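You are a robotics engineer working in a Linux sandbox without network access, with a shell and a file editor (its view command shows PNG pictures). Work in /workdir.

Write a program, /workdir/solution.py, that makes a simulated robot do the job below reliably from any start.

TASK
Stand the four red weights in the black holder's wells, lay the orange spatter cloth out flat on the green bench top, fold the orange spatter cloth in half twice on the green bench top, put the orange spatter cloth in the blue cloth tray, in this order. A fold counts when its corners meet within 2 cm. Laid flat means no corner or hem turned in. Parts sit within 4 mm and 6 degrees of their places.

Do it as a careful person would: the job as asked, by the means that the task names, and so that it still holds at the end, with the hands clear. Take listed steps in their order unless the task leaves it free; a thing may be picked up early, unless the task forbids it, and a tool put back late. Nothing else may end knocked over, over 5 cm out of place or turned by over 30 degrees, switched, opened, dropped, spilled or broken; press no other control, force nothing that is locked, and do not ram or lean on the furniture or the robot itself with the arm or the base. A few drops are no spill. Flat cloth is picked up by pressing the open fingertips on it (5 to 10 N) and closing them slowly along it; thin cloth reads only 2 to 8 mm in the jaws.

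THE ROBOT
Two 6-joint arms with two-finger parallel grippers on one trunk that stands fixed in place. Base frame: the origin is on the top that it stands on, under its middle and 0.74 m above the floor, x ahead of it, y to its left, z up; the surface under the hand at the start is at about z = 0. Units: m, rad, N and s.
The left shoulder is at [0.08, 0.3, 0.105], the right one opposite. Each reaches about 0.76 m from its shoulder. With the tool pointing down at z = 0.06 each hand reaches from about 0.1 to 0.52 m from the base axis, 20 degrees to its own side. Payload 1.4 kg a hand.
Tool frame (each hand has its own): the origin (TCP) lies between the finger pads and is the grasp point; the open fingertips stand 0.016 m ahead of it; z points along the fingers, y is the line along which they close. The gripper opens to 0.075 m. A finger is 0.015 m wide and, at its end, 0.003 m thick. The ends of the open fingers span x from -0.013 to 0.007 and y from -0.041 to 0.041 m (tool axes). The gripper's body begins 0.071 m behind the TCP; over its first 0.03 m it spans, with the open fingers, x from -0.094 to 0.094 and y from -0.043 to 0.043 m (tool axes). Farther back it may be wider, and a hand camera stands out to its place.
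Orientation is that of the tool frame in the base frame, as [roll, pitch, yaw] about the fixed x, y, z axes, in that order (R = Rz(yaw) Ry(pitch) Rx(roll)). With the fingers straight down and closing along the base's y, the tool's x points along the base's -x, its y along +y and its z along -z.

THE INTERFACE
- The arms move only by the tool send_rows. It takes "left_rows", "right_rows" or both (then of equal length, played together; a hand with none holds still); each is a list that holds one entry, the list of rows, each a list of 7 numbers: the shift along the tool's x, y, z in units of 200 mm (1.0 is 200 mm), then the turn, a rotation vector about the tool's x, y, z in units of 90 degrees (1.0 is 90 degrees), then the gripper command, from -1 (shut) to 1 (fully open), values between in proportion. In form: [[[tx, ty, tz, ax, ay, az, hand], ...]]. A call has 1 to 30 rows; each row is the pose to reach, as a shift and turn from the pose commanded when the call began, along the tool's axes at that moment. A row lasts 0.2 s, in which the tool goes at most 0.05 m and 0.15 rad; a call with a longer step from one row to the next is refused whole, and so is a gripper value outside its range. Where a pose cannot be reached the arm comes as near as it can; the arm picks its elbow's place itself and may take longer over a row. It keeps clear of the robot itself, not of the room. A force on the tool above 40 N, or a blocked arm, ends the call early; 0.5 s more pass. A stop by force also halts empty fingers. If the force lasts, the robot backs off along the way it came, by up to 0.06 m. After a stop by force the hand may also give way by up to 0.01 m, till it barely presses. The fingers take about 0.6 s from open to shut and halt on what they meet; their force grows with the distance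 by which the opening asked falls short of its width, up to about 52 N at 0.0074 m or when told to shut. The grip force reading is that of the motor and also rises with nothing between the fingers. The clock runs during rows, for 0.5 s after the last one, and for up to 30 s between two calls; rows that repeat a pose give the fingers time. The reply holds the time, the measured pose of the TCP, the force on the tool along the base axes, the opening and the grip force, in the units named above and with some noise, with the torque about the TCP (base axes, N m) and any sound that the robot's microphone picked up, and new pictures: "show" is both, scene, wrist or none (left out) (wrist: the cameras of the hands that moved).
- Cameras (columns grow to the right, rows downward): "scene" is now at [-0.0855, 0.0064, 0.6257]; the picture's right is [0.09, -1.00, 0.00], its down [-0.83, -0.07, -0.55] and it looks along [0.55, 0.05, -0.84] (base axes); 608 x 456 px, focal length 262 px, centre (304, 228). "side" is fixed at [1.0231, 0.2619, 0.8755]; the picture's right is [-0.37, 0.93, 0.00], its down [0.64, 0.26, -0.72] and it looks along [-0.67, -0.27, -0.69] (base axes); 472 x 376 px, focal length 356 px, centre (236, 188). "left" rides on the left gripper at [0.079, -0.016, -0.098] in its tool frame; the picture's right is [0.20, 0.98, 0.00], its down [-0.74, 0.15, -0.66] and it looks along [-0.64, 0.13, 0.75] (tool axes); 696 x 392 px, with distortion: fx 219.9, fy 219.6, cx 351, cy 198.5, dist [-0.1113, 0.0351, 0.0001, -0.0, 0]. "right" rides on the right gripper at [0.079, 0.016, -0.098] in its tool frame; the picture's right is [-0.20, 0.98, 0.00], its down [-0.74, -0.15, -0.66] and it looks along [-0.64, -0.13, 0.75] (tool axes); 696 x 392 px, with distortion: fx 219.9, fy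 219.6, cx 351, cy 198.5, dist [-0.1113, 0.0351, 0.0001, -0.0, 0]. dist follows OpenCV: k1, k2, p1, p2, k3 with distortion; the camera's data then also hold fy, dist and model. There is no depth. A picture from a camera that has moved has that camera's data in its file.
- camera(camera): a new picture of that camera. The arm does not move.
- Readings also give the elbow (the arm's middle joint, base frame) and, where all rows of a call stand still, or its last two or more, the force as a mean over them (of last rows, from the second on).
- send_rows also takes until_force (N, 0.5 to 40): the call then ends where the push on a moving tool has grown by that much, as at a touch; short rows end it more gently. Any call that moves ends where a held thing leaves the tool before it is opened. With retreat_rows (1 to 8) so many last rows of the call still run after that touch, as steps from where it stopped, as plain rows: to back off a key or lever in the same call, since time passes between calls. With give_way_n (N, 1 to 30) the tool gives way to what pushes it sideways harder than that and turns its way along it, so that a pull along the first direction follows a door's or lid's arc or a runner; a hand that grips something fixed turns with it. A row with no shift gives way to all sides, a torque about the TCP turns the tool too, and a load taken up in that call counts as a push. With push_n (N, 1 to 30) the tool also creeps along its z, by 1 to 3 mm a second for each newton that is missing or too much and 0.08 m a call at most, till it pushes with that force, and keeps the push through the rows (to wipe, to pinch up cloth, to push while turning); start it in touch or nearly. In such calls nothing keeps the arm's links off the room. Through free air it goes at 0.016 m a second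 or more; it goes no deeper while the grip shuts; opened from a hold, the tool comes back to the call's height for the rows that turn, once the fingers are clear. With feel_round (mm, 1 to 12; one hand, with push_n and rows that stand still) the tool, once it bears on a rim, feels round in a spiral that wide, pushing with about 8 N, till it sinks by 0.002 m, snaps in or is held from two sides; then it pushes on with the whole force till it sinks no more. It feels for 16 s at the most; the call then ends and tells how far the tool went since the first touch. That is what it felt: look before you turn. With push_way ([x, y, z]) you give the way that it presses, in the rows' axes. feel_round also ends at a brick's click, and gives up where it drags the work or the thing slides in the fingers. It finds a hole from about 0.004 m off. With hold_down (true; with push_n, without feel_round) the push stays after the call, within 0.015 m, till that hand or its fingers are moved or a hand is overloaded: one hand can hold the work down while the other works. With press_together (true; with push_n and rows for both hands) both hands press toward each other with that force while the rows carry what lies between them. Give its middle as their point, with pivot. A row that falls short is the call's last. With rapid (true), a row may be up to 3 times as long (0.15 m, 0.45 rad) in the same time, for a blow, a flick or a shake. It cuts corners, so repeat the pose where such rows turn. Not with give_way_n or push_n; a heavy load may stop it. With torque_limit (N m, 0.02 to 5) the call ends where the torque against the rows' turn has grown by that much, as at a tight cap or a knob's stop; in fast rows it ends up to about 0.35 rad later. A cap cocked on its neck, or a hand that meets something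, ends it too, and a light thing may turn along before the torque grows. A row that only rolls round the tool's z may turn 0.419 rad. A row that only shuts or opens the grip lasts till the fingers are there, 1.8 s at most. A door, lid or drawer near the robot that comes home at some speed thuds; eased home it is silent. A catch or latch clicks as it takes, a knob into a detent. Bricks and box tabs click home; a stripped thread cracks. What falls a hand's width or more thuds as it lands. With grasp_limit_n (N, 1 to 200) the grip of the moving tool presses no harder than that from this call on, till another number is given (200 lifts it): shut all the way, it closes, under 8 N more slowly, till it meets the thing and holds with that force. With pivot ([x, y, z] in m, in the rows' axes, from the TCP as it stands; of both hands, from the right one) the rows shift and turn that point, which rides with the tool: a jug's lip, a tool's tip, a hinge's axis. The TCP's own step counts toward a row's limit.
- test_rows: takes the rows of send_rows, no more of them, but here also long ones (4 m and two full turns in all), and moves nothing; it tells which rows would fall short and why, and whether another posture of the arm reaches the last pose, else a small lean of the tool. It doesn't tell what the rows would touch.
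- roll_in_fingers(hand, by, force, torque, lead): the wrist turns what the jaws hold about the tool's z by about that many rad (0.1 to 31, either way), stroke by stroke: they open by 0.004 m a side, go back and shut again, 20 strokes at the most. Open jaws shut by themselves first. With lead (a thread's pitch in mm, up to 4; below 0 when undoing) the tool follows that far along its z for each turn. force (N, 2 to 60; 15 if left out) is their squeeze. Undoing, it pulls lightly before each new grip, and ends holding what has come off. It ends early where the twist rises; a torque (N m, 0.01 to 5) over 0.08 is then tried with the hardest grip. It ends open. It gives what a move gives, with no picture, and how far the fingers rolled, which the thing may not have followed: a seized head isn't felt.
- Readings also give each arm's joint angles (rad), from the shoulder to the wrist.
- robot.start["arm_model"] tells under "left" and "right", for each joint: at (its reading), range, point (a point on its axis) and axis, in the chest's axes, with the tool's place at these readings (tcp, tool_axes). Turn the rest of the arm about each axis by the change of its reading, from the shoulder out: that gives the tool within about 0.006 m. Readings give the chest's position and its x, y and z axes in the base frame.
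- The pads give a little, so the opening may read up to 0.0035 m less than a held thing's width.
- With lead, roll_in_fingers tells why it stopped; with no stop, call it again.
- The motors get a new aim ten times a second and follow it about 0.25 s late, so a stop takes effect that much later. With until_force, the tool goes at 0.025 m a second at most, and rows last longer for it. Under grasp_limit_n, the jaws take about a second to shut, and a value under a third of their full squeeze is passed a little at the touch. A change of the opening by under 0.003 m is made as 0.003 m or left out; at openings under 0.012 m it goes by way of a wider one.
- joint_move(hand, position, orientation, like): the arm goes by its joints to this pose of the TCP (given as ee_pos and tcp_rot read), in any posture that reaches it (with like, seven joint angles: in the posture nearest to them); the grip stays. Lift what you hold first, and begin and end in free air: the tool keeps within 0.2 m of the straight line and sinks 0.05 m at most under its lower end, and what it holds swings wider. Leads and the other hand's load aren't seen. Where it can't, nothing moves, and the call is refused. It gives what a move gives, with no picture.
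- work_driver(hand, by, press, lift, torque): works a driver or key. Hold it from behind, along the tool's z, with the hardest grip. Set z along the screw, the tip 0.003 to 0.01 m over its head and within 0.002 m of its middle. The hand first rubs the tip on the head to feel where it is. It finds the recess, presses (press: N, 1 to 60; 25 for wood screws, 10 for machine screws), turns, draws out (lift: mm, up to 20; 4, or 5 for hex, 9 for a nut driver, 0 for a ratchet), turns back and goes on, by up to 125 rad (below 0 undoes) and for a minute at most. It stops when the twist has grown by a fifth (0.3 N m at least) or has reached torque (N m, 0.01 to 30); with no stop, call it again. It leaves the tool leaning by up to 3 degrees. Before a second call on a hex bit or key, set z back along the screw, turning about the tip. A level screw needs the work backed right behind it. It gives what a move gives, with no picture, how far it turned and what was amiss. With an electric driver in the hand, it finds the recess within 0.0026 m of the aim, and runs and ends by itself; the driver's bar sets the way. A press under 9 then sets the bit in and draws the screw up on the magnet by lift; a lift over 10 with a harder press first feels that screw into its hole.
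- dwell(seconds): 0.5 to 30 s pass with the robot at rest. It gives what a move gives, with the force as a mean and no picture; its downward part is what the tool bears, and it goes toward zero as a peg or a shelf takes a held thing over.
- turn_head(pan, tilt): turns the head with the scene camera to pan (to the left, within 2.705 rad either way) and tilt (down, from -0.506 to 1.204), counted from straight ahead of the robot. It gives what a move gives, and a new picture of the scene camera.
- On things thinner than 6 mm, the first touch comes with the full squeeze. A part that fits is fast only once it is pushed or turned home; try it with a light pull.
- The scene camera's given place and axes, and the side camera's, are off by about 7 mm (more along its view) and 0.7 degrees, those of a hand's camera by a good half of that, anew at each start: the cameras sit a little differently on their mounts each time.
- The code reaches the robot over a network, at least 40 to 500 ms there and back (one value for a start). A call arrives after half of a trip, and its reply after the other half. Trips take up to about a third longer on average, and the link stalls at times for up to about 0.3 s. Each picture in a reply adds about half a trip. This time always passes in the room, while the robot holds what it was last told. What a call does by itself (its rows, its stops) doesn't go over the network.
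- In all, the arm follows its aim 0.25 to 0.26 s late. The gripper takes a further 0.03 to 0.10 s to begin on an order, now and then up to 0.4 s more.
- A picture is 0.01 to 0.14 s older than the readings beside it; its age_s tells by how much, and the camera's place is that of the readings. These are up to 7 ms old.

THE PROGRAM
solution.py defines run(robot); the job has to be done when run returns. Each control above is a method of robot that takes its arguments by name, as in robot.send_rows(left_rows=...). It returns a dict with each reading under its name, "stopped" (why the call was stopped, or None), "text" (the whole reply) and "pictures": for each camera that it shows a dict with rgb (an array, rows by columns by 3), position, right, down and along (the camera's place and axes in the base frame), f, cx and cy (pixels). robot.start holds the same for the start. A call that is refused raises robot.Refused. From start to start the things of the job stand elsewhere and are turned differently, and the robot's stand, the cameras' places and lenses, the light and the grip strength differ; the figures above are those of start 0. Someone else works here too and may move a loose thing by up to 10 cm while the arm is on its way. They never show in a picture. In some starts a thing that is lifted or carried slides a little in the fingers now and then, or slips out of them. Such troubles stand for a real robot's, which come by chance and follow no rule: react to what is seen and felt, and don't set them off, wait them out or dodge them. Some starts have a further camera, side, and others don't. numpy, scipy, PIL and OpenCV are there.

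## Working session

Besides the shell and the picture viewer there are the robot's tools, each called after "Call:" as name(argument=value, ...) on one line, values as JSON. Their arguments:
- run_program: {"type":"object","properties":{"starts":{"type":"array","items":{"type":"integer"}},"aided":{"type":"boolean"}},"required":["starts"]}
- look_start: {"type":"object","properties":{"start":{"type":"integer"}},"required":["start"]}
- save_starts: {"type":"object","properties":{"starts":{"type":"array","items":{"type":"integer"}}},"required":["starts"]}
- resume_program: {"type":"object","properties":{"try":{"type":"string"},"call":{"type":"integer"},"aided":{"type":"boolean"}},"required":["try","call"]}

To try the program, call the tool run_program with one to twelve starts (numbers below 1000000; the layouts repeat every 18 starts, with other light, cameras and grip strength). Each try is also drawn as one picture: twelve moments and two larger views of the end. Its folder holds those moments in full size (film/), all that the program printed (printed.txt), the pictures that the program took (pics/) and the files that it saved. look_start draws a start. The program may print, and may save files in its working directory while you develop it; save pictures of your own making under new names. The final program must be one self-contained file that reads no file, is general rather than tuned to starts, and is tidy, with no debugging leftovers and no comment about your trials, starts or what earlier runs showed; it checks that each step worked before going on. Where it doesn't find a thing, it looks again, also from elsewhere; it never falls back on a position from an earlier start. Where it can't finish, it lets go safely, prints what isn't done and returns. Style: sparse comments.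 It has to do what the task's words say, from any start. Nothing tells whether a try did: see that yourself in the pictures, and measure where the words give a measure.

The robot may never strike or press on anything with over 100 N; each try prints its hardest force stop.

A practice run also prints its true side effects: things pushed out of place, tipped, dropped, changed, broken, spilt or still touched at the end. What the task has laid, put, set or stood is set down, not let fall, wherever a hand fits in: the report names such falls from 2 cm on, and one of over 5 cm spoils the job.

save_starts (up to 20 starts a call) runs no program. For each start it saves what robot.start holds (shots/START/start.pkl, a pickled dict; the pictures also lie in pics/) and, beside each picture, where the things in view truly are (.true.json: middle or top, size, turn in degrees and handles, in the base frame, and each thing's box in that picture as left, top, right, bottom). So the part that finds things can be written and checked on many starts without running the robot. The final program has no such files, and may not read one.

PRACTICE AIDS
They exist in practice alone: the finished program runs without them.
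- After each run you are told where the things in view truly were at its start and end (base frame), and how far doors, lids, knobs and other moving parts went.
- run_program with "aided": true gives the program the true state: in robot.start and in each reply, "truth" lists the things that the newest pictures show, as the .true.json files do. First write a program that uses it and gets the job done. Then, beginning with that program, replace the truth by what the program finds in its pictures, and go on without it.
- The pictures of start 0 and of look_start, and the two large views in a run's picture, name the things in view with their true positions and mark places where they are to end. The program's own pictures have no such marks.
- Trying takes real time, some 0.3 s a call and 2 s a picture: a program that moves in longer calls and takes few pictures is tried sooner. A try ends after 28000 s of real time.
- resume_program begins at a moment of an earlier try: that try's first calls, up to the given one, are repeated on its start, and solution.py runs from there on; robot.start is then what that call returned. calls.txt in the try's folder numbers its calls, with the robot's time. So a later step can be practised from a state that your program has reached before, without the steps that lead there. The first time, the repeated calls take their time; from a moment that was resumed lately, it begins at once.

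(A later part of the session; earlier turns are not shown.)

```bash
cd /workdir; cat src/6_cloth.py
```

```text
# ---------------------------------------------------------------- the cloth

HALF, NEARLY_OPEN = CLOTH_SIDE / 2, .55 * CLOTH_SIDE ** 2
WHOLE_RANGE = CLOTH_SIDE - .016, CLOTH_SIDE + .018
FOLDED_RANGE, PACKET_RANGE = (HALF - .035, HALF + .012), (HALF - .04, HALF + .025)

Grip = namedtuple('Grip', 'cost tip inward offset axes')


class Cloth:
    """Spreads, folds and stows the cloth; a picture after each step decides what comes next."""

    def __init__(self, rig, bench):
        self.rig, self.bench, self.hands = rig, bench, Hands(rig)
        self.folds = 0
        self.hem_tries = self.shifts = self.turned_corners = 0
        self.missed, self.closed_sides = [], []

    def put_away(self):
        for _ in range(40):
            self.rig.park(*self.rig.arms)
            view, patch = self.find()
            sheet = Sheet(view, patch)
            if self.folds == 2 and self.is_stowed(patch, sheet):
                return
            try:
                self.advance(patch, sheet)
            except Stopped:
                self.set_down()
        raise Unfinished('the cloth does not lie folded twice in the tray')

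    def find(self):
        for heading in (None, 1., 1.9):
            if heading:
                self.rig.park(*self.rig.arms, heading=heading)
            view = self.bench.survey()
            for arm in self.rig.arms:
                arm.obstacles = self.bench.obstacles
            patch = Patch(view)
            if patch.area > .004:
                return view, patch
        raise Unfinished('the cloth is not to be seen on the bench')

    def is_stowed(self, patch, sheet):
        return outside(self.bench.tray, TRAY.top[0], patch.rim).max() < .004 and sheet.measures(PACKET_RANGE, PACKET_RANGE, .02)

    def advance(self, patch, sheet):
        if sheet.measures(WHOLE_RANGE, WHOLE_RANGE, .016):
            self.folds = 0
            if not self.shift(sheet, self.place, 0., .02):
                grips = self.inspect(sheet)
                if grips:
                    self.fold_once(sheet, grips)
                else:
                    self.spread(patch)
        elif self.folds and sheet.measures(FOLDED_RANGE, WHOLE_RANGE, .018):
            self.folds = 1
            stance = self.straddle(sheet.centre, sheet.yaw)
            if stance[0] > .13 or not self.shift(sheet, *self.strip_place(), .005):
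                self.fold_again(sheet, *stance[1:])
        elif self.folds == 2 and sheet.measures(FOLDED_RANGE, FOLDED_RANGE, .022):
            if not self.line_up(sheet):
                self.stow(sheet)
        elif self.overhangs(patch) and self.shifts < 2:
            self.shifts += 1
            self.draw_back(patch)
        else:
            self.folds = self.shifts = 0
            self.spread(patch)

    def set_down(self):
        """After a mishap, lays what is still held back on the bench."""
        rig, hands = self.rig, self.hands
        held = [arm for arm in rig.arms if hands.holds(arm)]
        aloft = any(arm.pose[0][2] > .07 or arm.pose[0][0] > self.bench.edge for arm in held)
        keeper = max(held, key=lambda arm: -abs(arm.base[1] - self.place[1])) if aloft else None
        others = [arm for arm in rig.arms if arm is not keeper]
        rig.rise(*others)
        if keeper:
            rig.park(*others)
            hands.roll[keeper] = np.clip(-keeper.q[5] * keeper.axes[5] @ keeper.tcp_axes[:, 2], -1.6, 1.6)
            try:
                hands.carry({keeper: (at(self.place + [.08, 0], .42), None)},
                            {keeper: (np.array([.24, self.place[1] + .04 * keeper.side, .035]), None)}, pace=.03)
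                hands.let_go(keeper)
            except Stopped:
                rig.rise(keeper)
        rig.park(*rig.arms)

    @property
    def place(self):
        """Where the middle of the flat cloth belongs."""
        return np.array([self.bench.edge - HALF - .025, np.clip(0., *self.bench.lane(HALF + .035))])

    def shift(self, sheet, centre, yaw, tolerance):
        """Slides the cloth to a place by its leading hem, unless it is there or will not come nearer."""
        size = sheet.depths.mean(), sheet.widths.mean()
        off = norm(square(sheet.centre, sheet.yaw, size) - square(centre, yaw, size)).max()
        tight = self.bench.room(square(sheet.centre, sheet.yaw, size)) < 0 or sheet.corners[:, 0].max() > self.bench.edge - .004
        if off < tolerance * (1 if tight else 2) or self.shifts >= 2:
            self.shifts = 0
            return False
        self.shifts += 1
        self.slide(sheet.centre, sheet.yaw, size[0], centre, yaw)
        return True

    def slide(self, centre, yaw, depth, goal, goal_yaw):
        ahead = (depth / 2 - .05) * (1 if goal[0] > centre[0] + .01 else -1)
        self.hands.slide({arm: [(middle + ahead * towards(angle) + arm.side * .11 * across(towards(angle)), 0.)
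                                for middle, angle in ((centre, yaw), (goal, goal_yaw))] for arm in self.rig.arms})

    # -------- spreading

    def spread(self, patch):
        """Two neighbouring corners come by way of two opposite ones: the lowest point of a hanging cloth is a corner."""
        hands, (x, y) = self.hands, self.place
        hem = self.hem_corners(patch) if self.hem_tries < 3 else None
        self.hem_tries = self.hem_tries + 1 if hem else 0
        if hem:
            self.take(hem)
        else:
            arm = self.take_tip(patch)
            for _ in range(4):
                self.take_far_end(arm)
                span = hands.stretch(x, y, .34)
                if span > 1.16 * CLOTH_SIDE:
                    break
                hands.let_go(arm)
                self.rig.park(arm)
                arm = self.rig.other(arm)
            else:
                raise Stopped('opposite corners were not found')
            self.take_apex(span - .01)
        span = hands.stretch(x - .02, y, .42)
        if not .72 * CLOTH_SIDE < span < 1.07 * CLOTH_SIDE:
            raise Stopped('these are not neighbouring corners')
        self.lay_out(span - .005)

    def grip_near(self, arm, tip, inward, flat):
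        """The best pinch at a tip. A flat corner creases best alongside a hem; after a miss the other way is tried."""
        misses = sum(norm(tip - other) < .03 for other in self.missed)
        flat, deeper, options = flat != misses % 2, .005 * min(3, misses), []
        for twist in np.pi * arm.side * np.array((.25, .75) if flat else (0., 1.)):
            ridge = np.sign(np.cos(twist)) * towards(bearing(inward) + twist)
            offset = (.041 + deeper) * inward - .012 * ridge if flat else (.035 + deeper) * inward
            cost, axes = self.hands.stance(arm, tip + offset, bearing(inward) + twist, .15 if flat else .6)
            fingers = tip + offset + np.outer([-.03, 0, .03], across(ridge))
            walls = min(outside(self.bench.holder, HOLDER.top[0], fingers).min(), self.bench.edge + .005 - fingers[:, 0].max(),
                        np.abs(outside(self.bench.tray, TRAY.top[0] - .006, fingers)).min())
            options.append(Grip(cost + 3 * (walls < .004) + 2 * misses, tip, inward, offset, axes))
        return min(options, key=lambda grip: grip.cost)

    def hem_corners(self, patch):
        """The far corners of a cloth that lies nearly open, or else its near ones."""
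        options = []
        for ahead in (1, -1) if patch.area > NEARLY_OPEN else ():
            tips = {arm: patch.rim[np.argmax(patch.rim @ [ahead, arm.side])] for arm in self.rig.arms}
            span = norm(np.subtract(*tips.values()))
            if -.025 < span - CLOTH_SIDE < .03:
                grips = {arm: self.grip_near(arm, tip, patch.inward(tip), True) for arm, tip in tips.items()}
                liking = ahead * (-1 if self.hem_tries == 2 else 1)
                options.append((20 * abs(span - CLOTH_SIDE) - liking + sum(grip.cost for grip in grips.values()), grips))
        cost, grips = min(options, key=lambda option: option[0], default=(np.inf, None))
        return grips if cost < 3.5 else None

    def take_tip(self, patch):
        middle = patch.points.mean(0)
        tips = sorted(((fill - 2 * norm(tip - middle), tip, patch.inward(tip)) for tip, fill in patch.tips()),
                      key=lambda option: option[0])[:5] + [(1., middle, towards(0.))]
        options = [(rank + .08 * (arm is self.bench.holder_arm), arm, self.grip_near(arm, tip, inward, patch.area > NEARLY_OPEN))
                   for rank, tip, inward in tips for arm in self.rig.arms]
        _, arm, grip = min(options, key=lambda option: option[0] + .15 * option[2].cost)
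        self.take({arm: grip})
        return arm

    def take(self, grips):
        """Pinches just inside each tip, as the hand's own picture shows it."""
        hands = self.hands
        self.missed += [grip.tip for grip in grips.values()]
        if any(grip.axes is None for grip in grips.values()):
            raise Stopped('out of reach')
        poses = {arm: (grip.tip + grip.offset, grip.axes) for arm, grip in grips.items()}
        for arm, view in hands.hover(poses).items():
            grip = grips[arm]
            patch = Patch(view, grip.tip, (.11, .11))
            if not len(patch.points) or norm(patch.points - poses[arm][0]).min() > .02:
                raise Stopped('the cloth is not where it was')
            tips = [tip for tip, _ in patch.tips() if norm(tip - grip.tip) < .03 and patch.inward(tip) @ grip.inward > .5]
            if tips:
                tip = min(tips, key=lambda tip: norm(tip - grip.tip))
                change = bearing(patch.inward(tip)) - bearing(grip.inward)
                poses[arm] = tip + turn(UP * change)[:2, :2] @ grip.offset, grip.axes
            hands.twist[arm] = bearing(-grip.axes[:, 0]) - bearing(grip.inward)
        hands.pinch(poses, .04)
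        del self.missed[-len(grips):]

    def take_second(self, arm, tip, patch, flat):
        """Takes a tip while the other hand holds on; tells whether that worked."""
        rig = self.rig
        try:
            self.take({arm: self.grip_near(arm, tip, patch.inward(tip), flat)})
            return True
        except Stopped:
            self.hands.confirm([rig.other(arm)])
            if arm.adrift or arm.goal[0][2] < .1:
                rig.rise(arm)
                rig.park(arm)
            return False

    def take_far_end(self, arm):
        """Lets the cloth hang from one hand and draws it out along the bench; the other hand takes its end."""
        hands, length = self.hands, .55
        x = self.bench.edge - .04 * (arm is self.bench.tray_arm)
        top = np.array([x - .17, np.clip(self.place[1], -.04, .07) - .1 * arm.side, .52])
        hands.carry({arm: (at(.7 * arm.goal[0] + .3 * top, .22), None)})
        for attempt in range(4):
            end = np.array([x - .08, top[1] + .95 * length * arm.side, .33 * length])
            hands.carry({arm: (top, None)}, rest=4)
            hands.carry({arm: (at(top, .93 * length), None)}, {arm: (end, -arm.side * np.pi / 2)}, rest=1)
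            patch = Patch(self.rig.look())
            rim = patch.rim[(end[1] - patch.rim[:, 1]) * arm.side > .12]
            if len(rim):
                tip = rim[np.argmax(norm(rim - end[:2]))]
                if self.take_second(self.rig.other(arm), tip, patch, attempt % 2):
                    return
            length = np.clip(norm(at(tip, 0) - end) if len(rim) else 0., .34, .55)
        raise Stopped('no second corner could be taken')

    def take_apex(self, span):
        """Draws the doubled triangle in over the bench's edge; one hand lets go and takes the upper corner at its apex."""
        hands, edge, y = self.hands, self.bench.edge, self.place[1]
        arm = min(self.rig.arms, key=lambda arm: abs(arm.base[1] - y + .03))
        y = np.clip(y, -.1, .14) - .02 * arm.side
        hands.carry_both([(edge - .03, .33), (edge + .035, .28), (edge + .035, .19)], y, span, pace=.03, rest=2)
        hands.carry_both([(edge - .06, .12), (.25, .1)], y, span, pace=.03)
        hands.carry({arm: (np.array([.23, y + .11 * arm.side, .04]), None)})
        hands.let_go(arm)
        self.rig.park(arm)
        for _ in range(3):
            patch = Patch(self.rig.look())
            rim = patch.rim[np.abs(patch.rim[:, 1] - y) < .2]
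            if len(rim) and self.take_second(arm, rim[np.argmax(rim[:, 0])], patch, True):
                return
        raise Stopped('the third corner could not be taken')

    def lay_out(self, span):
        """Swings the lower hem in and lays the cloth away from it, so that the held corners drop over the bench's edge."""
        hands, edge, y = self.hands, self.bench.edge, self.place[1]
        x = max(edge - .335, .24)
        swing = [(x + .08, .435), (x + .04, .44), (x, .44), (x, .41), (x + .02, .37)]
        for attempt in range(3):
            down = np.linspace((x + .05, .33), (edge - .01, .08), 11), np.linspace((edge, .065), (edge + .07 - .02 * attempt, .035), 4)
            hands.carry_both([(x + .12, .435)], y, span, .7, pace=.025, rest=4)
            hands.carry_both(np.vstack([swing, *down]), y, span, .7, pace=.06, rapid=True, rest=1)
            patch = Patch(self.rig.look(), (edge - .25, y), (.24, .35))
            if patch.area > .25 * CLOTH_SIDE ** 2:
                hem = self.near_hem(patch, y)
                if hem.max() < edge - .285 or attempt and np.median(hem) < edge - .265 and patch.area > .5 * CLOTH_SIDE ** 2:
                    return hands.let_go(*self.rig.arms)
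        raise Stopped('the cloth has not opened')

    @staticmethod
    def near_hem(patch, y):
        return np.array([patch.points[np.abs(patch.points[:, 1] - y - aside) < .004, 0].min(initial=1.)
                         for aside in np.linspace(-.12, .12, 13)])

    def overhangs(self, patch):
        at_edge = patch.rim[patch.rim[:, 0] > self.bench.edge - .008, 1]
        return patch.area > .4 * CLOTH_SIDE ** 2 and len(at_edge) > 0 and np.ptp(at_edge) > .2

    def draw_back(self, patch):
        y = np.percentile(patch.points[:, 1], [3, 97]).mean()
        self.slide(np.array([np.percentile(self.near_hem(patch, y), 70) + HALF, y]), 0., CLOTH_SIDE, self.place - [.015, 0], 0.)

    # -------- folding: lifted by its middle line, the cloth hangs with its corners together

    def inspect(self, sheet):
        """Looks at the corners from over the middle of each side; gives the grips there, if none is turned in."""
        hands, grips, turned = self.hands, {}, []
        for arm in self.rig.arms:
            hands.facing[arm], hands.lean[arm] = 1, 0.
            point = self.side_middle(arm, sheet)
            grips[arm] = point, hands.upright(arm, point, sheet.yaw - arm.side * np.pi / 2)
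        for arm, view in hands.hover(grips).items():
            grips[arm] = grips[arm][0] - [1.2, 1.] * sheet.drift(view, self.bench.boxes), grips[arm][1]
            turned += [sheet.turned_in(view, k) for k in ((2, 3) if arm.side > 0 else (0, 1))]
        if max(turned) < .009 + .002 * self.turned_corners:
            return grips
        self.turned_corners += 1
        return None

    def fold_once(self, sheet, grips):
        hands = self.hands
        centre, yaw = self.strip_place()
        hands.pinch(grips, .04, tries=3)
        left, right = (grips[arm][0] for arm in self.rig.arms)
        span, middle = norm(left - right) + .01, (left + right) / 2
        hands.together(hands.abreast(at(middle + [.02, 0], .12), sheet.yaw, span, 0., .02),
                       hands.abreast(at(middle + [.05, 0], .27), 0., span, .3))
        self.folds = 1
        self.lay_fold(span, centre + [0, middle[1] - sheet.centre[1]], yaw)

    @staticmethod
    def side_middle(arm, sheet):
        right, left = sheet.corners[:2].mean(0), sheet.corners[2:].mean(0)
        middle, bow = (left, sheet.bows[2]) if arm.side > 0 else (right, sheet.bows[0])
        return middle + arm.side * (.018 - bow) * unit(right - left) - [.0025, 0]

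    def straddle(self, centre, yaw):
        """Two hands one behind the other on a strip: the room between the arms, the far arm and its lean."""
        best = 0., None, None
        for far in self.rig.arms:
            near, out = self.rig.other(far), (HALF / 2 - .018) * towards(yaw)
            lean = next((lean for lean in np.arange(0, .55, .1) if self.hands.can_touch(far, centre + out, tool(yaw, lean))), None)
            if lean is not None and self.hands.can_touch(near, centre - out, tool(yaw, .6)):
                a, b = (arm.links(arm.solve(self.hands.touching(point, R, .015), R)[0])[0] for arm, point, R
                        in ((far, centre + out, tool(yaw, lean)), (near, centre - out, tool(yaw, .6))))
                room = min(norm(a[3:] - b[2]).min(), norm(b[3:] - a[2]).min(), .18) - .02 * lean
                best = max(best, (room, far, lean), key=lambda option: option[0])
        return best

    def strip_place(self):
        """A place for the strip from which both hands can take it for the second fold."""
        best, y = (-1., np.array([.335, self.place[1]]), 0.), self.place[1]
        options = itertools.product((0., .08, -.08, .16, -.16), (.335, .36, .385), (0., .015, -.015, .03, -.03))
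        for yaw, x, aside in sorted(options, key=lambda option: 2 * abs(option[0]) + 3 * option[1] + 2 * abs(option[2])):
            centre = np.array([x, y + aside])
            outline = cloth_outline(square(centre, yaw, (HALF, CLOTH_SIDE)))[1][:, :2]
            squeeze = max(0., .012 - self.bench.room(outline))
            if .15 - 2 * squeeze > best[0]:
                score = min(self.straddle(centre, yaw)[0], .15) - 2 * squeeze - .03 * abs(yaw)
                best = max(best, (score, centre, yaw), key=lambda option: option[0])
            if best[0] > .147:
                break
        return best[1:]

    def fold_again(self, sheet, far, lean):
        rig, hands = self.rig, self.hands
        if far is None:
            self.folds = 0
            raise Stopped('the strip is out of reach')
        near, ahead = rig.other(far), towards(sheet.yaw)
        hands.facing, hands.lean = {far: -1, near: 1}, {far: -lean, near: .6}
        points = {far: sheet.corners[[1, 2]].mean(0) + (sheet.bows[1] - .02) * ahead,
                  near: sheet.corners[[0, 3]].mean(0) - (sheet.bows[3] - .014) * ahead}
        view = hands.come_in(near, points[near], tool(sheet.yaw, .3), .07)
        grips = {near: (points[near] - sheet.drift(view, self.bench.boxes), tool(sheet.yaw, .6))}
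        rig.go(near, *rig.route(near, at(near.base + [.28, 0], .14), tool(0., .2)), rest=0)
        view = hands.come_in(far, points[far] - .09 * ahead, tool(sheet.yaw, lean), .067)
        grips[far] = points[far] - sheet.drift(view, self.bench.boxes), tool(sheet.yaw, lean)
        rig.go(far, Step(hands.touching(*grips[far], .03)), rest=0)
        hands.come_in(near, *grips[near], .035)
        hands.pinch(grips, OPEN, tries=3)
        span, middle = norm(grips[far][0] - grips[near][0]) + .008, (grips[far][0] + grips[near][0]) / 2
        centre = np.array([self.bench.edge - .14, np.clip(.05 * far.side, *self.bench.lane(HALF / 2 + .03))])
        yaw, steps = sheet.yaw - far.side * np.pi / 2, []
        for share, onward, z in ((.08, 0., .1), (.35, 0., .245), (.55, .55, .26), (.75, .75, .26), (1., 1., .26)):
            hands.lean[far] = -lean + onward * (lean + .1)
            steps.append(hands.abreast(at(middle + onward * (centre - middle), z), yaw * (1 - share), span, .45 * share, .025))
        hands.together(*steps)
        self.folds, self.closed_sides = 2, [np.pi, near.side * np.pi / 2]
        self.lay_fold(span, centre, 0.)

    def lay_fold(self, span, centre, yaw):
        """Draws the hanging halves in over the bench's edge, which keeps their hems from turning under."""
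        hands, edge, ahead = self.hands, self.bench.edge, towards(yaw)
        end = centre - .09 * ahead
        y = end[1] + .3 * ahead[1]
        hands.together(*(hands.abreast([edge + x, y, z], 0., span, tilt)
                         for x, z, tilt in ((-.075, .27, .5), (.035, .25, .7), (.04, .13, .7))), rest=2)
        hands.together(hands.abreast([edge - .025, y, .05], 0., span, .7, .02),
                       hands.abreast([edge - .115, .7 * y + .3 * end[1], .035], .4 * yaw, span, .6, .02),
                       hands.abreast(at(end + .03 * ahead, .025), yaw, span, .5, .02),
                       hands.abreast(at(end, .02), yaw, span, .5, .01), rest=1)
        away = [hands.abreast(at(end - .03 * ahead, z), yaw, span, .5, pace) for z, pace in ((.028, .008), (.07, .04))]
        self.rig.move({arm: [Step(jaw=arm.width * 2.5 + .01), *(steps[arm] for steps in away)] for arm in self.rig.arms}, rest=0)

    # -------- into the tray

    @property
    def way_in(self):
        return nearest_side(self.bench.tray[2], self.bench.tray_arm.side * np.pi / 2)

    def leading_side(self, sheet):
        """The bearing of the closed side that is to go first; open hems would be tucked under."""
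        self.closed_sides = [nearest_side(sheet.yaw, side) for side in self.closed_sides]
        return min(self.closed_sides, key=lambda side: abs(wrap(side - self.way_in)))

    def line_up(self, sheet):
        """Turns and slides the packet till it faces the tray squarely, unless it does."""
        arm, way = self.bench.tray_arm, towards(self.way_in)
        angle = wrap(self.way_in - self.leading_side(sheet))
        goal = self.bench.tray[:2] - .3 * way
        goal[0] = np.clip(goal[0], .29, self.bench.edge - .15)
        if abs(angle) < .2 and abs((goal - sheet.centre) @ across(way)) < .05 or self.shifts >= 3:
            self.shifts = 0
            return False
        self.shifts += 1
        heading = arm.heading((sheet.centre + goal) / 2) - angle / 2
        self.hands.slide({arm: [(sheet.centre + share * (goal - sheet.centre), heading + share * angle)
                                for share in np.linspace(0, 1, 5)]}, OPEN)
        self.closed_sides = [side + angle for side in self.closed_sides]
        return True

    def stow(self, sheet):
        """Pinches all layers near the leading side, trails the packet over the rim and smooths the ridge out again."""
        rig, hands, bench, arm = self.rig, self.hands, self.bench, self.bench.tray_arm

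        def step(point, way, height, pace=.02):
            R = hands.upright(arm, point, bearing(way) - arm.side * np.pi / 2)
            return Step(hands.touching(point, R, height), R, press=0., pace=pace)

        lead = towards(self.leading_side(sheet))
        point = sheet.centre + (np.sort((sheet.corners - sheet.centre) @ lead)[2:].mean() - .062) * lead
        R = step(point, lead, 0.).R
        view = hands.hover({arm: (point, R)}, .06)[arm]
        point = point - sheet.drift(view, bench.boxes)
        hands.pinch({arm: (point, R)}, OPEN, least=.006)
        bench.survey()
        way, tray = towards(self.way_in), bench.tray[:2]
        rig.go(arm, step(point + .02 * lead, lead, .035, .01), step(tray - .21 * way, way, .062), step(tray - .03 * way, way, .06),
               step(tray + .04 * way, way, .04), step(tray + .03 * way, way, .005, .008), Step(press=7., rows=2))
        hands.confirm([arm])
        rig.go(arm, Step(arm.goal[0] + at(.018 * way, 0), jaw=OPEN, rows=8), Step(press=0.), Step(arm.goal[0] + at(.018 * way, .06), pace=.015))
```

```bash
cd /workdir; cat src/2_vision.py src/2_vision_cloth.py
```

```text
# ---------------------------------------------------------------- pictures

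class View:
    """A picture with its colour classes and its camera's corrected pose."""

    def __init__(self, picture, arm=None):
        self.rgb = picture['rgb']
        self.focal = np.array([picture['f'], picture.get('fy', picture['f'])])
        self.centre = np.array([picture['cx'], picture['cy']]) - .5
        self.bend = picture.get('dist', (0., 0.))[:2]
        if arm:
            self.q = arm.q
            self.mount(arm)
        else:
            self.place = np.array(picture['position'])
            self.axes = Rotation.from_matrix([picture[k] for k in ('right', 'down', 'along')]).as_matrix()
        self.classify()

    def classify(self):
        """Colours are balanced on the bench's green; at a glancing angle the cloth looks pale."""
        r, g, b = cv2.GaussianBlur(self.rgb.astype(np.float32), (0, 0), .7).transpose(2, 0, 1)
        warm, cold, level = (r - g) / (r + g + 10), (b - g) / (b + g + 10), 90.
        bench = (warm < -.07) & (cold < .03) & (g > 30)
        if bench.sum() > 3000:
            warm, cold, level = warm - np.median(warm[bench]) - .13, cold - np.median(cold[bench]) - .095, np.median(g[bench])
        green, red = (warm < -.08) & (cold < .08), (warm > .35) & (cold > -.17)
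        pale = (warm > .08) & (cold < -.4 * warm) & (r > 1.3 * level) & (cv2.dilate(red.astype(np.uint8), np.ones((9, 9))) == 0)
        grey, dim = (np.abs(warm) < .1) & (np.abs(cold) < .17), green & (g < .5 * level)
        self.masks = {'green': green, 'bench': green & ~dim, 'blue': (warm < -.1) & (cold > .12), 'red': red, 'grey': grey,
                      'orange': (warm > .14) & (cold < -.17) | pale, 'black': grey & (r + g + b < 390) | dim,
                      'ground': (warm < -.04) | (warm < .06) & (g > level)}
        self.contrast = {'blue': g - b, 'red': g - r, 'orange': g - r, 'grey': g - r, 'black': 1.7 * g - r}

    def mount(self, arm, error=None):
        self.hand = p, R = arm.true(self.q, error)[:2]
        self.place, self.axes = p + R @ arm.lens_place, arm.lens_turn @ R.T

    def corrected(self, error):
        view = object.__new__(View)
        view.__dict__.update(self.__dict__)
        view.place, view.axes = self.place + error[3:] @ self.axes, turn(error[:3]) @ self.axes
        return view

    def project(self, points):
        local = (points - self.place) @ self.axes.T
        flat = local[..., :2] / np.maximum(local[..., 2:], 1e-3)
        r2 = (flat ** 2).sum(-1, keepdims=True)
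        return flat * (1 + self.bend[0] * r2 + self.bend[1] * r2 ** 2) * self.focal + self.centre

    def rays(self, pixels):
        flat = seen = (pixels - self.centre) / self.focal
        for _ in range(10):
            r2 = (flat ** 2).sum(-1, keepdims=True)
            flat = seen / (1 + self.bend[0] * r2 + self.bend[1] * r2 ** 2)
        return np.concatenate([flat, np.ones_like(flat[..., :1])], -1) @ self.axes

    def on_level(self, pixels, z=0.):
        rays = self.rays(pixels)
        return (self.place + rays * (z - self.place[2]) / np.minimum(rays[..., 2:], -1e-3))[..., :2]

    def blobs(self, colour, least):
        count, labels, stats, _ = cv2.connectedComponentsWithStats(self.masks[colour].astype(np.uint8))
        return [np.argwhere(labels == k)[:, ::-1] for k in range(1, count) if stats[k, cv2.CC_STAT_AREA] >= least]


class Chart:
    """A picture seen from above, on one level."""

    def __init__(self, view, z=0., cell=.005, low=(-.1, -.85), high=(.8, .85)):
        self.view, self.low, self.cell = view, np.array(low), cell
        x, y = (np.arange(a, b, cell) for a, b in zip(low, high))
        points = np.stack(np.broadcast_arrays(x[None], y[:, None], z), -1)
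        self.pixels = np.clip(view.project(points), -9999, 9999).astype(np.float32)

    def __getitem__(self, colour):
        return cv2.remap(self.view.masks[colour].astype(np.float32), self.pixels, None, cv2.INTER_LINEAR)

    def points(self, cells):
        return self.low + self.cell * np.asarray(cells)

    def cells(self, points):
        return (points - self.low) / self.cell

    def room(self, free, points):
        """How far the points lie inside a mask."""
        mask = np.pad(free[1:-1, 1:-1].astype(np.uint8), 1)
        return self.cell * sample(cv2.distanceTransform(mask, cv2.DIST_L2, 5), self.cells(points))


def sample(image, pixels):
    return map_coordinates(image.astype(np.float32), [pixels[..., 1], pixels[..., 0]], order=1)


Box = namedtuple('Box', 'colour top foot height')
HOLDER = Box('black', np.array([.1435, .1435]), np.array([.1435, .1435]), .017)
TRAY = Box('blue', np.array([.281, .281]), np.array([.274, .274]), .026)
PLATE = Box('grey', np.array([.07, .198]), np.array([.07, .198]), .002)
WELL_PITCH, WELL_FLOOR = .073, .005
DISC_RADIUS, DISC_HEIGHT, KNOB_HEIGHT, KNOB_WIDTH = .02, .012, .043, .021
WEIGHT_PARTS = ((-.006, .0205), (.006, .0205), (.01, .009)), ((.02, .0105), (.04, .0105))  # heights and radii
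CLOTH_SIDE = .41
RED_BLEED = .8  # pixels by which red spreads beyond its edges


def wells_of(holder):
    return square(holder, holder[2], WELL_PITCH)


def box_outline(box, pose, eye, level=0.):
    """Colour, points and anticlockwise tangents of a box's outline as seen from the eye."""
    points, tangents = [], []
    for k in range(4):
        out = towards(pose[2] + k * np.pi / 2)
        beyond = (eye[:2] - pose[:2]) @ out - box.top[k % 2] / 2
        shows_foot = beyond * box.height / (eye[2] - box.height) > (box.top - box.foot)[k % 2] / 2
        size, z = (box.foot, 0.) if shows_foot else (box.top, box.height)
        along = np.linspace(-.42, .42, 20)[:, None] * size[1 - k % 2] * across(out)
        points.append(np.c_[pose[:2] + out * size[k % 2] / 2 + along, np.full(20, z + level)])
        tangents.append(np.tile(at(across(out), 0), (20, 1)))
    return box.colour, np.vstack(points), np.vstack(tangents)


def disc_outline(foot, eye, sunk=False):
    low, high = np.linspace(-1.3, 1.3, 15), np.linspace(1.75, 2.2, 3)
    rim = towards(bearing(eye - foot) + np.r_[low, high, -high]).T
    points = np.c_[DISC_RADIUS * rim, np.r_[np.full(15, sunk * DISC_HEIGHT), np.full(6, DISC_HEIGHT)]]
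    return 'red', foot + points, np.c_[across(rim), np.zeros(len(rim))]


def cloth_outline(corners, bows=np.zeros(4), shares=np.linspace(.04, .96, 30)):
    hems = np.roll(corners, -1, 0) - corners
    bulges = np.sin(np.pi * shares)[:, None] * (bows[:, None] * across(unit(hems)))[:, None]
    points = (corners[:, None] + shares[:, None] * hems[:, None] - bulges).reshape(-1, 2)
    tangents = np.repeat(unit(hems), len(shares), 0)
    return 'orange', np.c_[points, np.full(len(points), .002)], np.c_[tangents, np.zeros(len(points))]


def outline_pixels(view, outline):
    pixels = view.project(outline[1])
    return pixels, across(unit(view.project(outline[1] + 1e-4 * outline[2]) - pixels))


def borders(view, colour):
    return view.masks[colour], ~view.masks['red'] if colour == 'red' else view.masks['ground' if colour == 'orange' else 'bench']


def best_shift(view, outline, reach):
    pixels, normals = outline_pixels(view, outline)
    steps = np.arange(-reach, reach + 1, 2)
    shifts = np.array(list(itertools.product(steps, steps)))
    inside, outside = borders(view, outline[0])
    score = sum((sample(inside, pixels + shifts[:, None] - d * normals)
                 * sample(outside, pixels + shifts[:, None] + d * normals)).sum(1) for d in (4, 8))
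    return shifts[np.argmax(score - .05 * norm(shifts))]


def find_edges(view, outline, reach, shift=0):
    pixels, normals = outline_pixels(view, outline)
    pixels = pixels + shift
    steps = np.arange(-reach - 3, reach + 3.01, .5)
    lines = pixels[:, None] + steps[None, :, None] * normals[:, None]
    inside, outside = (sample(mask, lines) > .7 for mask in borders(view, outline[0]))
    profile = sample(view.contrast[outline[0]], lines)
    slope = profile[:, 2:] - profile[:, :-2]
    valid = slope[:, 5:-5] * inside[:, :-12] * outside[:, 12:]
    near = valid.argmax(1)[:, None] + 5 + np.arange(-4, 5)
    weight = np.maximum(np.take_along_axis(slope, near, 1), 0) ** 2 + 1e-9
    offset = (weight * steps[1:-1][near]).sum(1) / weight.sum(1) - RED_BLEED * (outline[0] == 'red')
    limits = np.array(view.rgb.shape[1::-1]) - 1
    seen = ((lines[:, [0, -1]] > 0) & (lines[:, [0, -1]] < limits)).all((1, 2))
    return pixels + offset[:, None] * normals, normals, seen & (valid.max(1) > 2)


def fit_outlines(sights, guess, spread, reaches, search=0):
    """Fits the numbers that sights(x) turns into (view, outline) pairs; also counts each outline's matches."""
    x = guess = np.array(guess, float)
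    for reach in reaches:
        found = [find_edges(view, outline, reach, best_shift(view, outline, search) if search else 0)
                 for view, outline in sights(x)]
        search, soft = 0, max(.4, reach / 3)

        def misses(x):
            return [((view.project(outline[1]) - pixels) * normals).sum(1)[good]
                    for (view, outline), (pixels, normals, good) in zip(sights(x), found)]

        def cost(z):
            miss = np.concatenate(misses(guess + z * spread))
            return np.r_[np.sign(miss) * soft * np.sqrt(np.log1p((miss / (soft * stretch)) ** 2)) * stretch, .6 * z]

        for stretch in (10, 1) if reach > 6 else (1,):
            x = guess + spread * least_squares(cost, (x - guess) / spread, max_nfev=8).x
    return x, [int((np.abs(miss) < max(1.2, .4 * reaches[-1])).sum()) for miss in misses(x)]


def find_box(view, box):
    """Rough pose of a square thing on the bench, or None."""
    chart = Chart(view, box.height / 2)
    inside, green = chart[box.colour], chart['green']
    half, best = box.top[0] / 2, (0, None)
    steps = np.arange(-int(1.6 * half / chart.cell), int(1.6 * half / chart.cell) + 1) * chart.cell
    for yaw in np.arange(-np.pi / 4, np.pi / 4, .07):
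        x, y = np.meshgrid(steps, steps)
        out = np.maximum(np.abs(x * np.cos(yaw) + y * np.sin(yaw)), np.abs(y * np.cos(yaw) - x * np.sin(yaw))) - half
        core, ring = (out < 0) * 1., ((out > .002) & (out < .022)) * 1.
        filled = cv2.filter2D(inside, -1, core / core.sum()) - 2 * cv2.filter2D(green, -1, core / core.sum())
        score = np.maximum(filled, 0) * cv2.filter2D(green, -1, ring / ring.sum())
        if score.max() > best[0]:
            best = score.max(), np.r_[chart.points(np.unravel_index(score.argmax(), score.shape)[::-1]), yaw]
    return best[1] if best[0] > .15 else None


def posture_of(view, xy, ground):
    """The middle of a fallen weight's disc and its axis, by the silhouette that fits best."""
    blob = min(view.blobs('red', 120), key=lambda blob: norm(view.on_level(blob.mean(0), .015) - xy))
    origin, ring = np.round(blob.mean(0)) - 80, towards(np.arange(0, 2 * np.pi, .3)).T
    red, bare = (cv2.getRectSubPix(view.masks[colour].astype(np.uint8), (161, 161), (origin + 80).tolist()) > 0
                 for colour in ('red', 'bench'))

    def silhouette(points):
        hull = cv2.convexHull(np.round(16 * (view.project(points) - origin)).astype(np.int32))
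        return cv2.fillConvexPoly(np.zeros(red.shape, np.uint8), hull, 1, shift=4) > 0

    options = []
    for tilt, heading in [(0., 0.), *itertools.product((.4, .9, 1.5, 1.88, 2.35), np.arange(0, 2 * np.pi, .16))]:
        axes = turn(tilt * at(across(towards(heading)), 0)).T
        parts = [np.vstack([height * axes[2] + radius * ring @ axes[:2] for height, radius in part]) for part in WEIGHT_PARTS]
        z = ground - np.vstack(parts)[:, 2].min()
        centre = at(view.on_level(blob.mean(0), z), z)
        for _ in range(2):
            disc, knob = (silhouette(centre + part) for part in parts)
            disc &= ~(knob & (axes[2] @ (view.place - centre) > 0))
            score = (disc & red).sum() / (disc | red).sum() - .3 * bare[knob].mean()
            shift = blob.mean(0) - origin - np.argwhere(disc).mean(0)[::-1]
            centre = at(view.on_level(view.project(centre) + shift, z), z)
        options.append((score, centre, axes[2]))
    return max(options, key=lambda option: option[0])[1:]


def find_fingertip(view, expected):
    """The pixel of a fingertip in front of a plain coloured ground, or None."""
    x, y = np.round(expected).astype(int) - 26
    patch = cv2.GaussianBlur(view.rgb[y:y + 56, x:x + 52].astype(np.float32), (0, 0), .8)
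    chroma = patch - patch.mean(2, keepdims=True)
    contrast = chroma @ unit(np.median(chroma[:30].reshape(-1, 3), 0))
    ground, finger = np.percentile(contrast, 60), np.percentile(contrast[-10:], 8)
    if ground - finger < 7:
        return None
    mask = cv2.resize(contrast, None, fx=4, fy=4, interpolation=cv2.INTER_CUBIC) < (ground + finger) / 2
    _, labels, stats, _ = cv2.connectedComponentsWithStats(mask.astype(np.uint8))
    rows, columns = np.nonzero(labels == 1 + stats[1:, cv2.CC_STAT_AREA].argmax())
    top = rows.min()
    if top < 12 or top > 175 or not (14 < (rows == top + 16).sum() < 56 and (rows == top + 48).sum() < 95):
        return None
    return np.array([x + (columns[rows < top + 6].mean() - 1.5) / 4, y + (top - 1.5) / 4])


class Patch:
    """The cloth's silhouette on one level, as far as a picture shows it."""

    def __init__(self, view, centre=(.35, 0.), half=(.45, .8), z=.002):
        self.chart = chart = Chart(view, z, .002, np.subtract(centre, half), np.add(centre, half))
        count, labels, stats, _ = cv2.connectedComponentsWithStats((chart['orange'] > .5).astype(np.uint8))
        areas = stats[:, cv2.CC_STAT_AREA] * (np.arange(count) > 0)
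        self.mask = (areas >= max(.15 * areas.max(), 40))[labels].astype(np.uint8)
        self.points = chart.points(np.argwhere(self.mask)[:, ::-1])
        self.area = len(self.points) * chart.cell ** 2
        contours = cv2.findContours(self.mask, cv2.RETR_EXTERNAL, cv2.CHAIN_APPROX_NONE)[0]
        self.cells = np.vstack([np.zeros((0, 1, 2), int), *contours])[:, 0]
        self.rim = chart.points(self.cells)

    def inward(self, point, radius=.045):
        return unit(self.points[norm(self.points - point) < radius].mean(0) - point)

    def tips(self):
        """The points that stick out, each with the share of cloth round it: a quarter at a right angle."""
        x, y = self.cells.T
        fills = []
        for size in (21, 41):
            disc = cv2.getStructuringElement(cv2.MORPH_ELLIPSE, (size, size)).astype(np.float32)
            fills.append(cv2.filter2D(self.mask.astype(np.float32), -1, disc / disc.sum())[y, x])
        fill, tips = np.mean(fills, 0), []
        for k in np.argsort(fill):
            if fill[k] < .42 and fill[k] <= fill[norm(self.rim - self.rim[k]) < .025].min() and all(
                    norm(self.rim[k] - tip) > .025 for tip, _ in tips):
                tips.append((self.rim[k], fill[k]))
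        return tips


class Sheet:
    """The cloth as a quadrilateral with bowed hems; its depth runs along its yaw, its width across."""

    def __init__(self, view, patch):
        centre, size, angle = cv2.minAreaRect(patch.rim.astype(np.float32))
        quarters = round(angle / 90)
        box = square(np.array(centre), np.radians(angle - 90 * quarters), size[::-1] if quarters % 2 else size)
        x = fit_outlines(lambda x: [(view, cloth_outline(x[:8].reshape(4, 2), x[8:]))], np.r_[box.ravel(), np.zeros(4)],
                         np.repeat([.01, .006], [8, 4]), (5, 3, 2))[0]
        self.corners, self.bows = corners, bows = x[:8].reshape(4, 2), x[8:]
        hems = np.roll(corners, -1, 0) - corners
        self.depths, self.widths = norm(hems[::2]), norm(hems[1::2])
        self.centre, self.yaw = corners.mean(0), bearing(hems[0] - hems[2] - across(hems[1] - hems[3]))
        outline = cloth_outline(corners, bows, np.linspace(0, 1, 100))[1][:, :2]
        gaps = norm(outline[:, None] - patch.rim)
        rounding = .008 * (norm(outline[:, None] - corners).min(1) < .02)
        self.flaw = max(gaps.min(0).max(), (gaps.min(1) - rounding).max(), np.abs(bows).max())

    def measures(self, depth, width, flaw):
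        return (self.flaw < flaw and depth[0] < self.depths.min() and self.depths.max() < depth[1]
                and width[0] < self.widths.min() and self.widths.max() < width[1])

    def turned_in(self, view, k):
        """How much is missing of a corner's right angle, in a hand's picture."""
        corner = self.corners[k]
        rim = (Patch(view, corner, (.09, .09)).rim - corner) @ np.linalg.inv(unit(corner - self.corners[[k - 1, k - 3]]))
        if not len(rim):
            return np.inf
        rim = rim[norm(rim - rim[rim.sum(1).argmax()]) < .045]
        return (rim.max(0).sum() - rim.sum(1).max()) / np.sqrt(2)

    def drift(self, view, boxes):
        """How far the fingertips truly lie from where they are reckoned to be, by their hand's picture."""
        outlines = [cloth_outline(self.corners, self.bows)] + [box_outline(box, pose, view.place) for box, pose in boxes]
        x, counts = fit_outlines(lambda x: [(view.corrected(x), outline) for outline in outlines], np.zeros(6),
                                 np.repeat([.015, .012], 3), (20, 10, 6))
        seen, tip = view.corrected(x), view.hand[0] + TIP * view.hand[1][:, 2]
        drift = (seen.place + view.axes @ (tip - view.place) @ seen.axes - tip)[:2]
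        if counts[0] < 20 or norm(drift) > .035:
            raise Stopped('the cloth is not where it was')
        return drift
```

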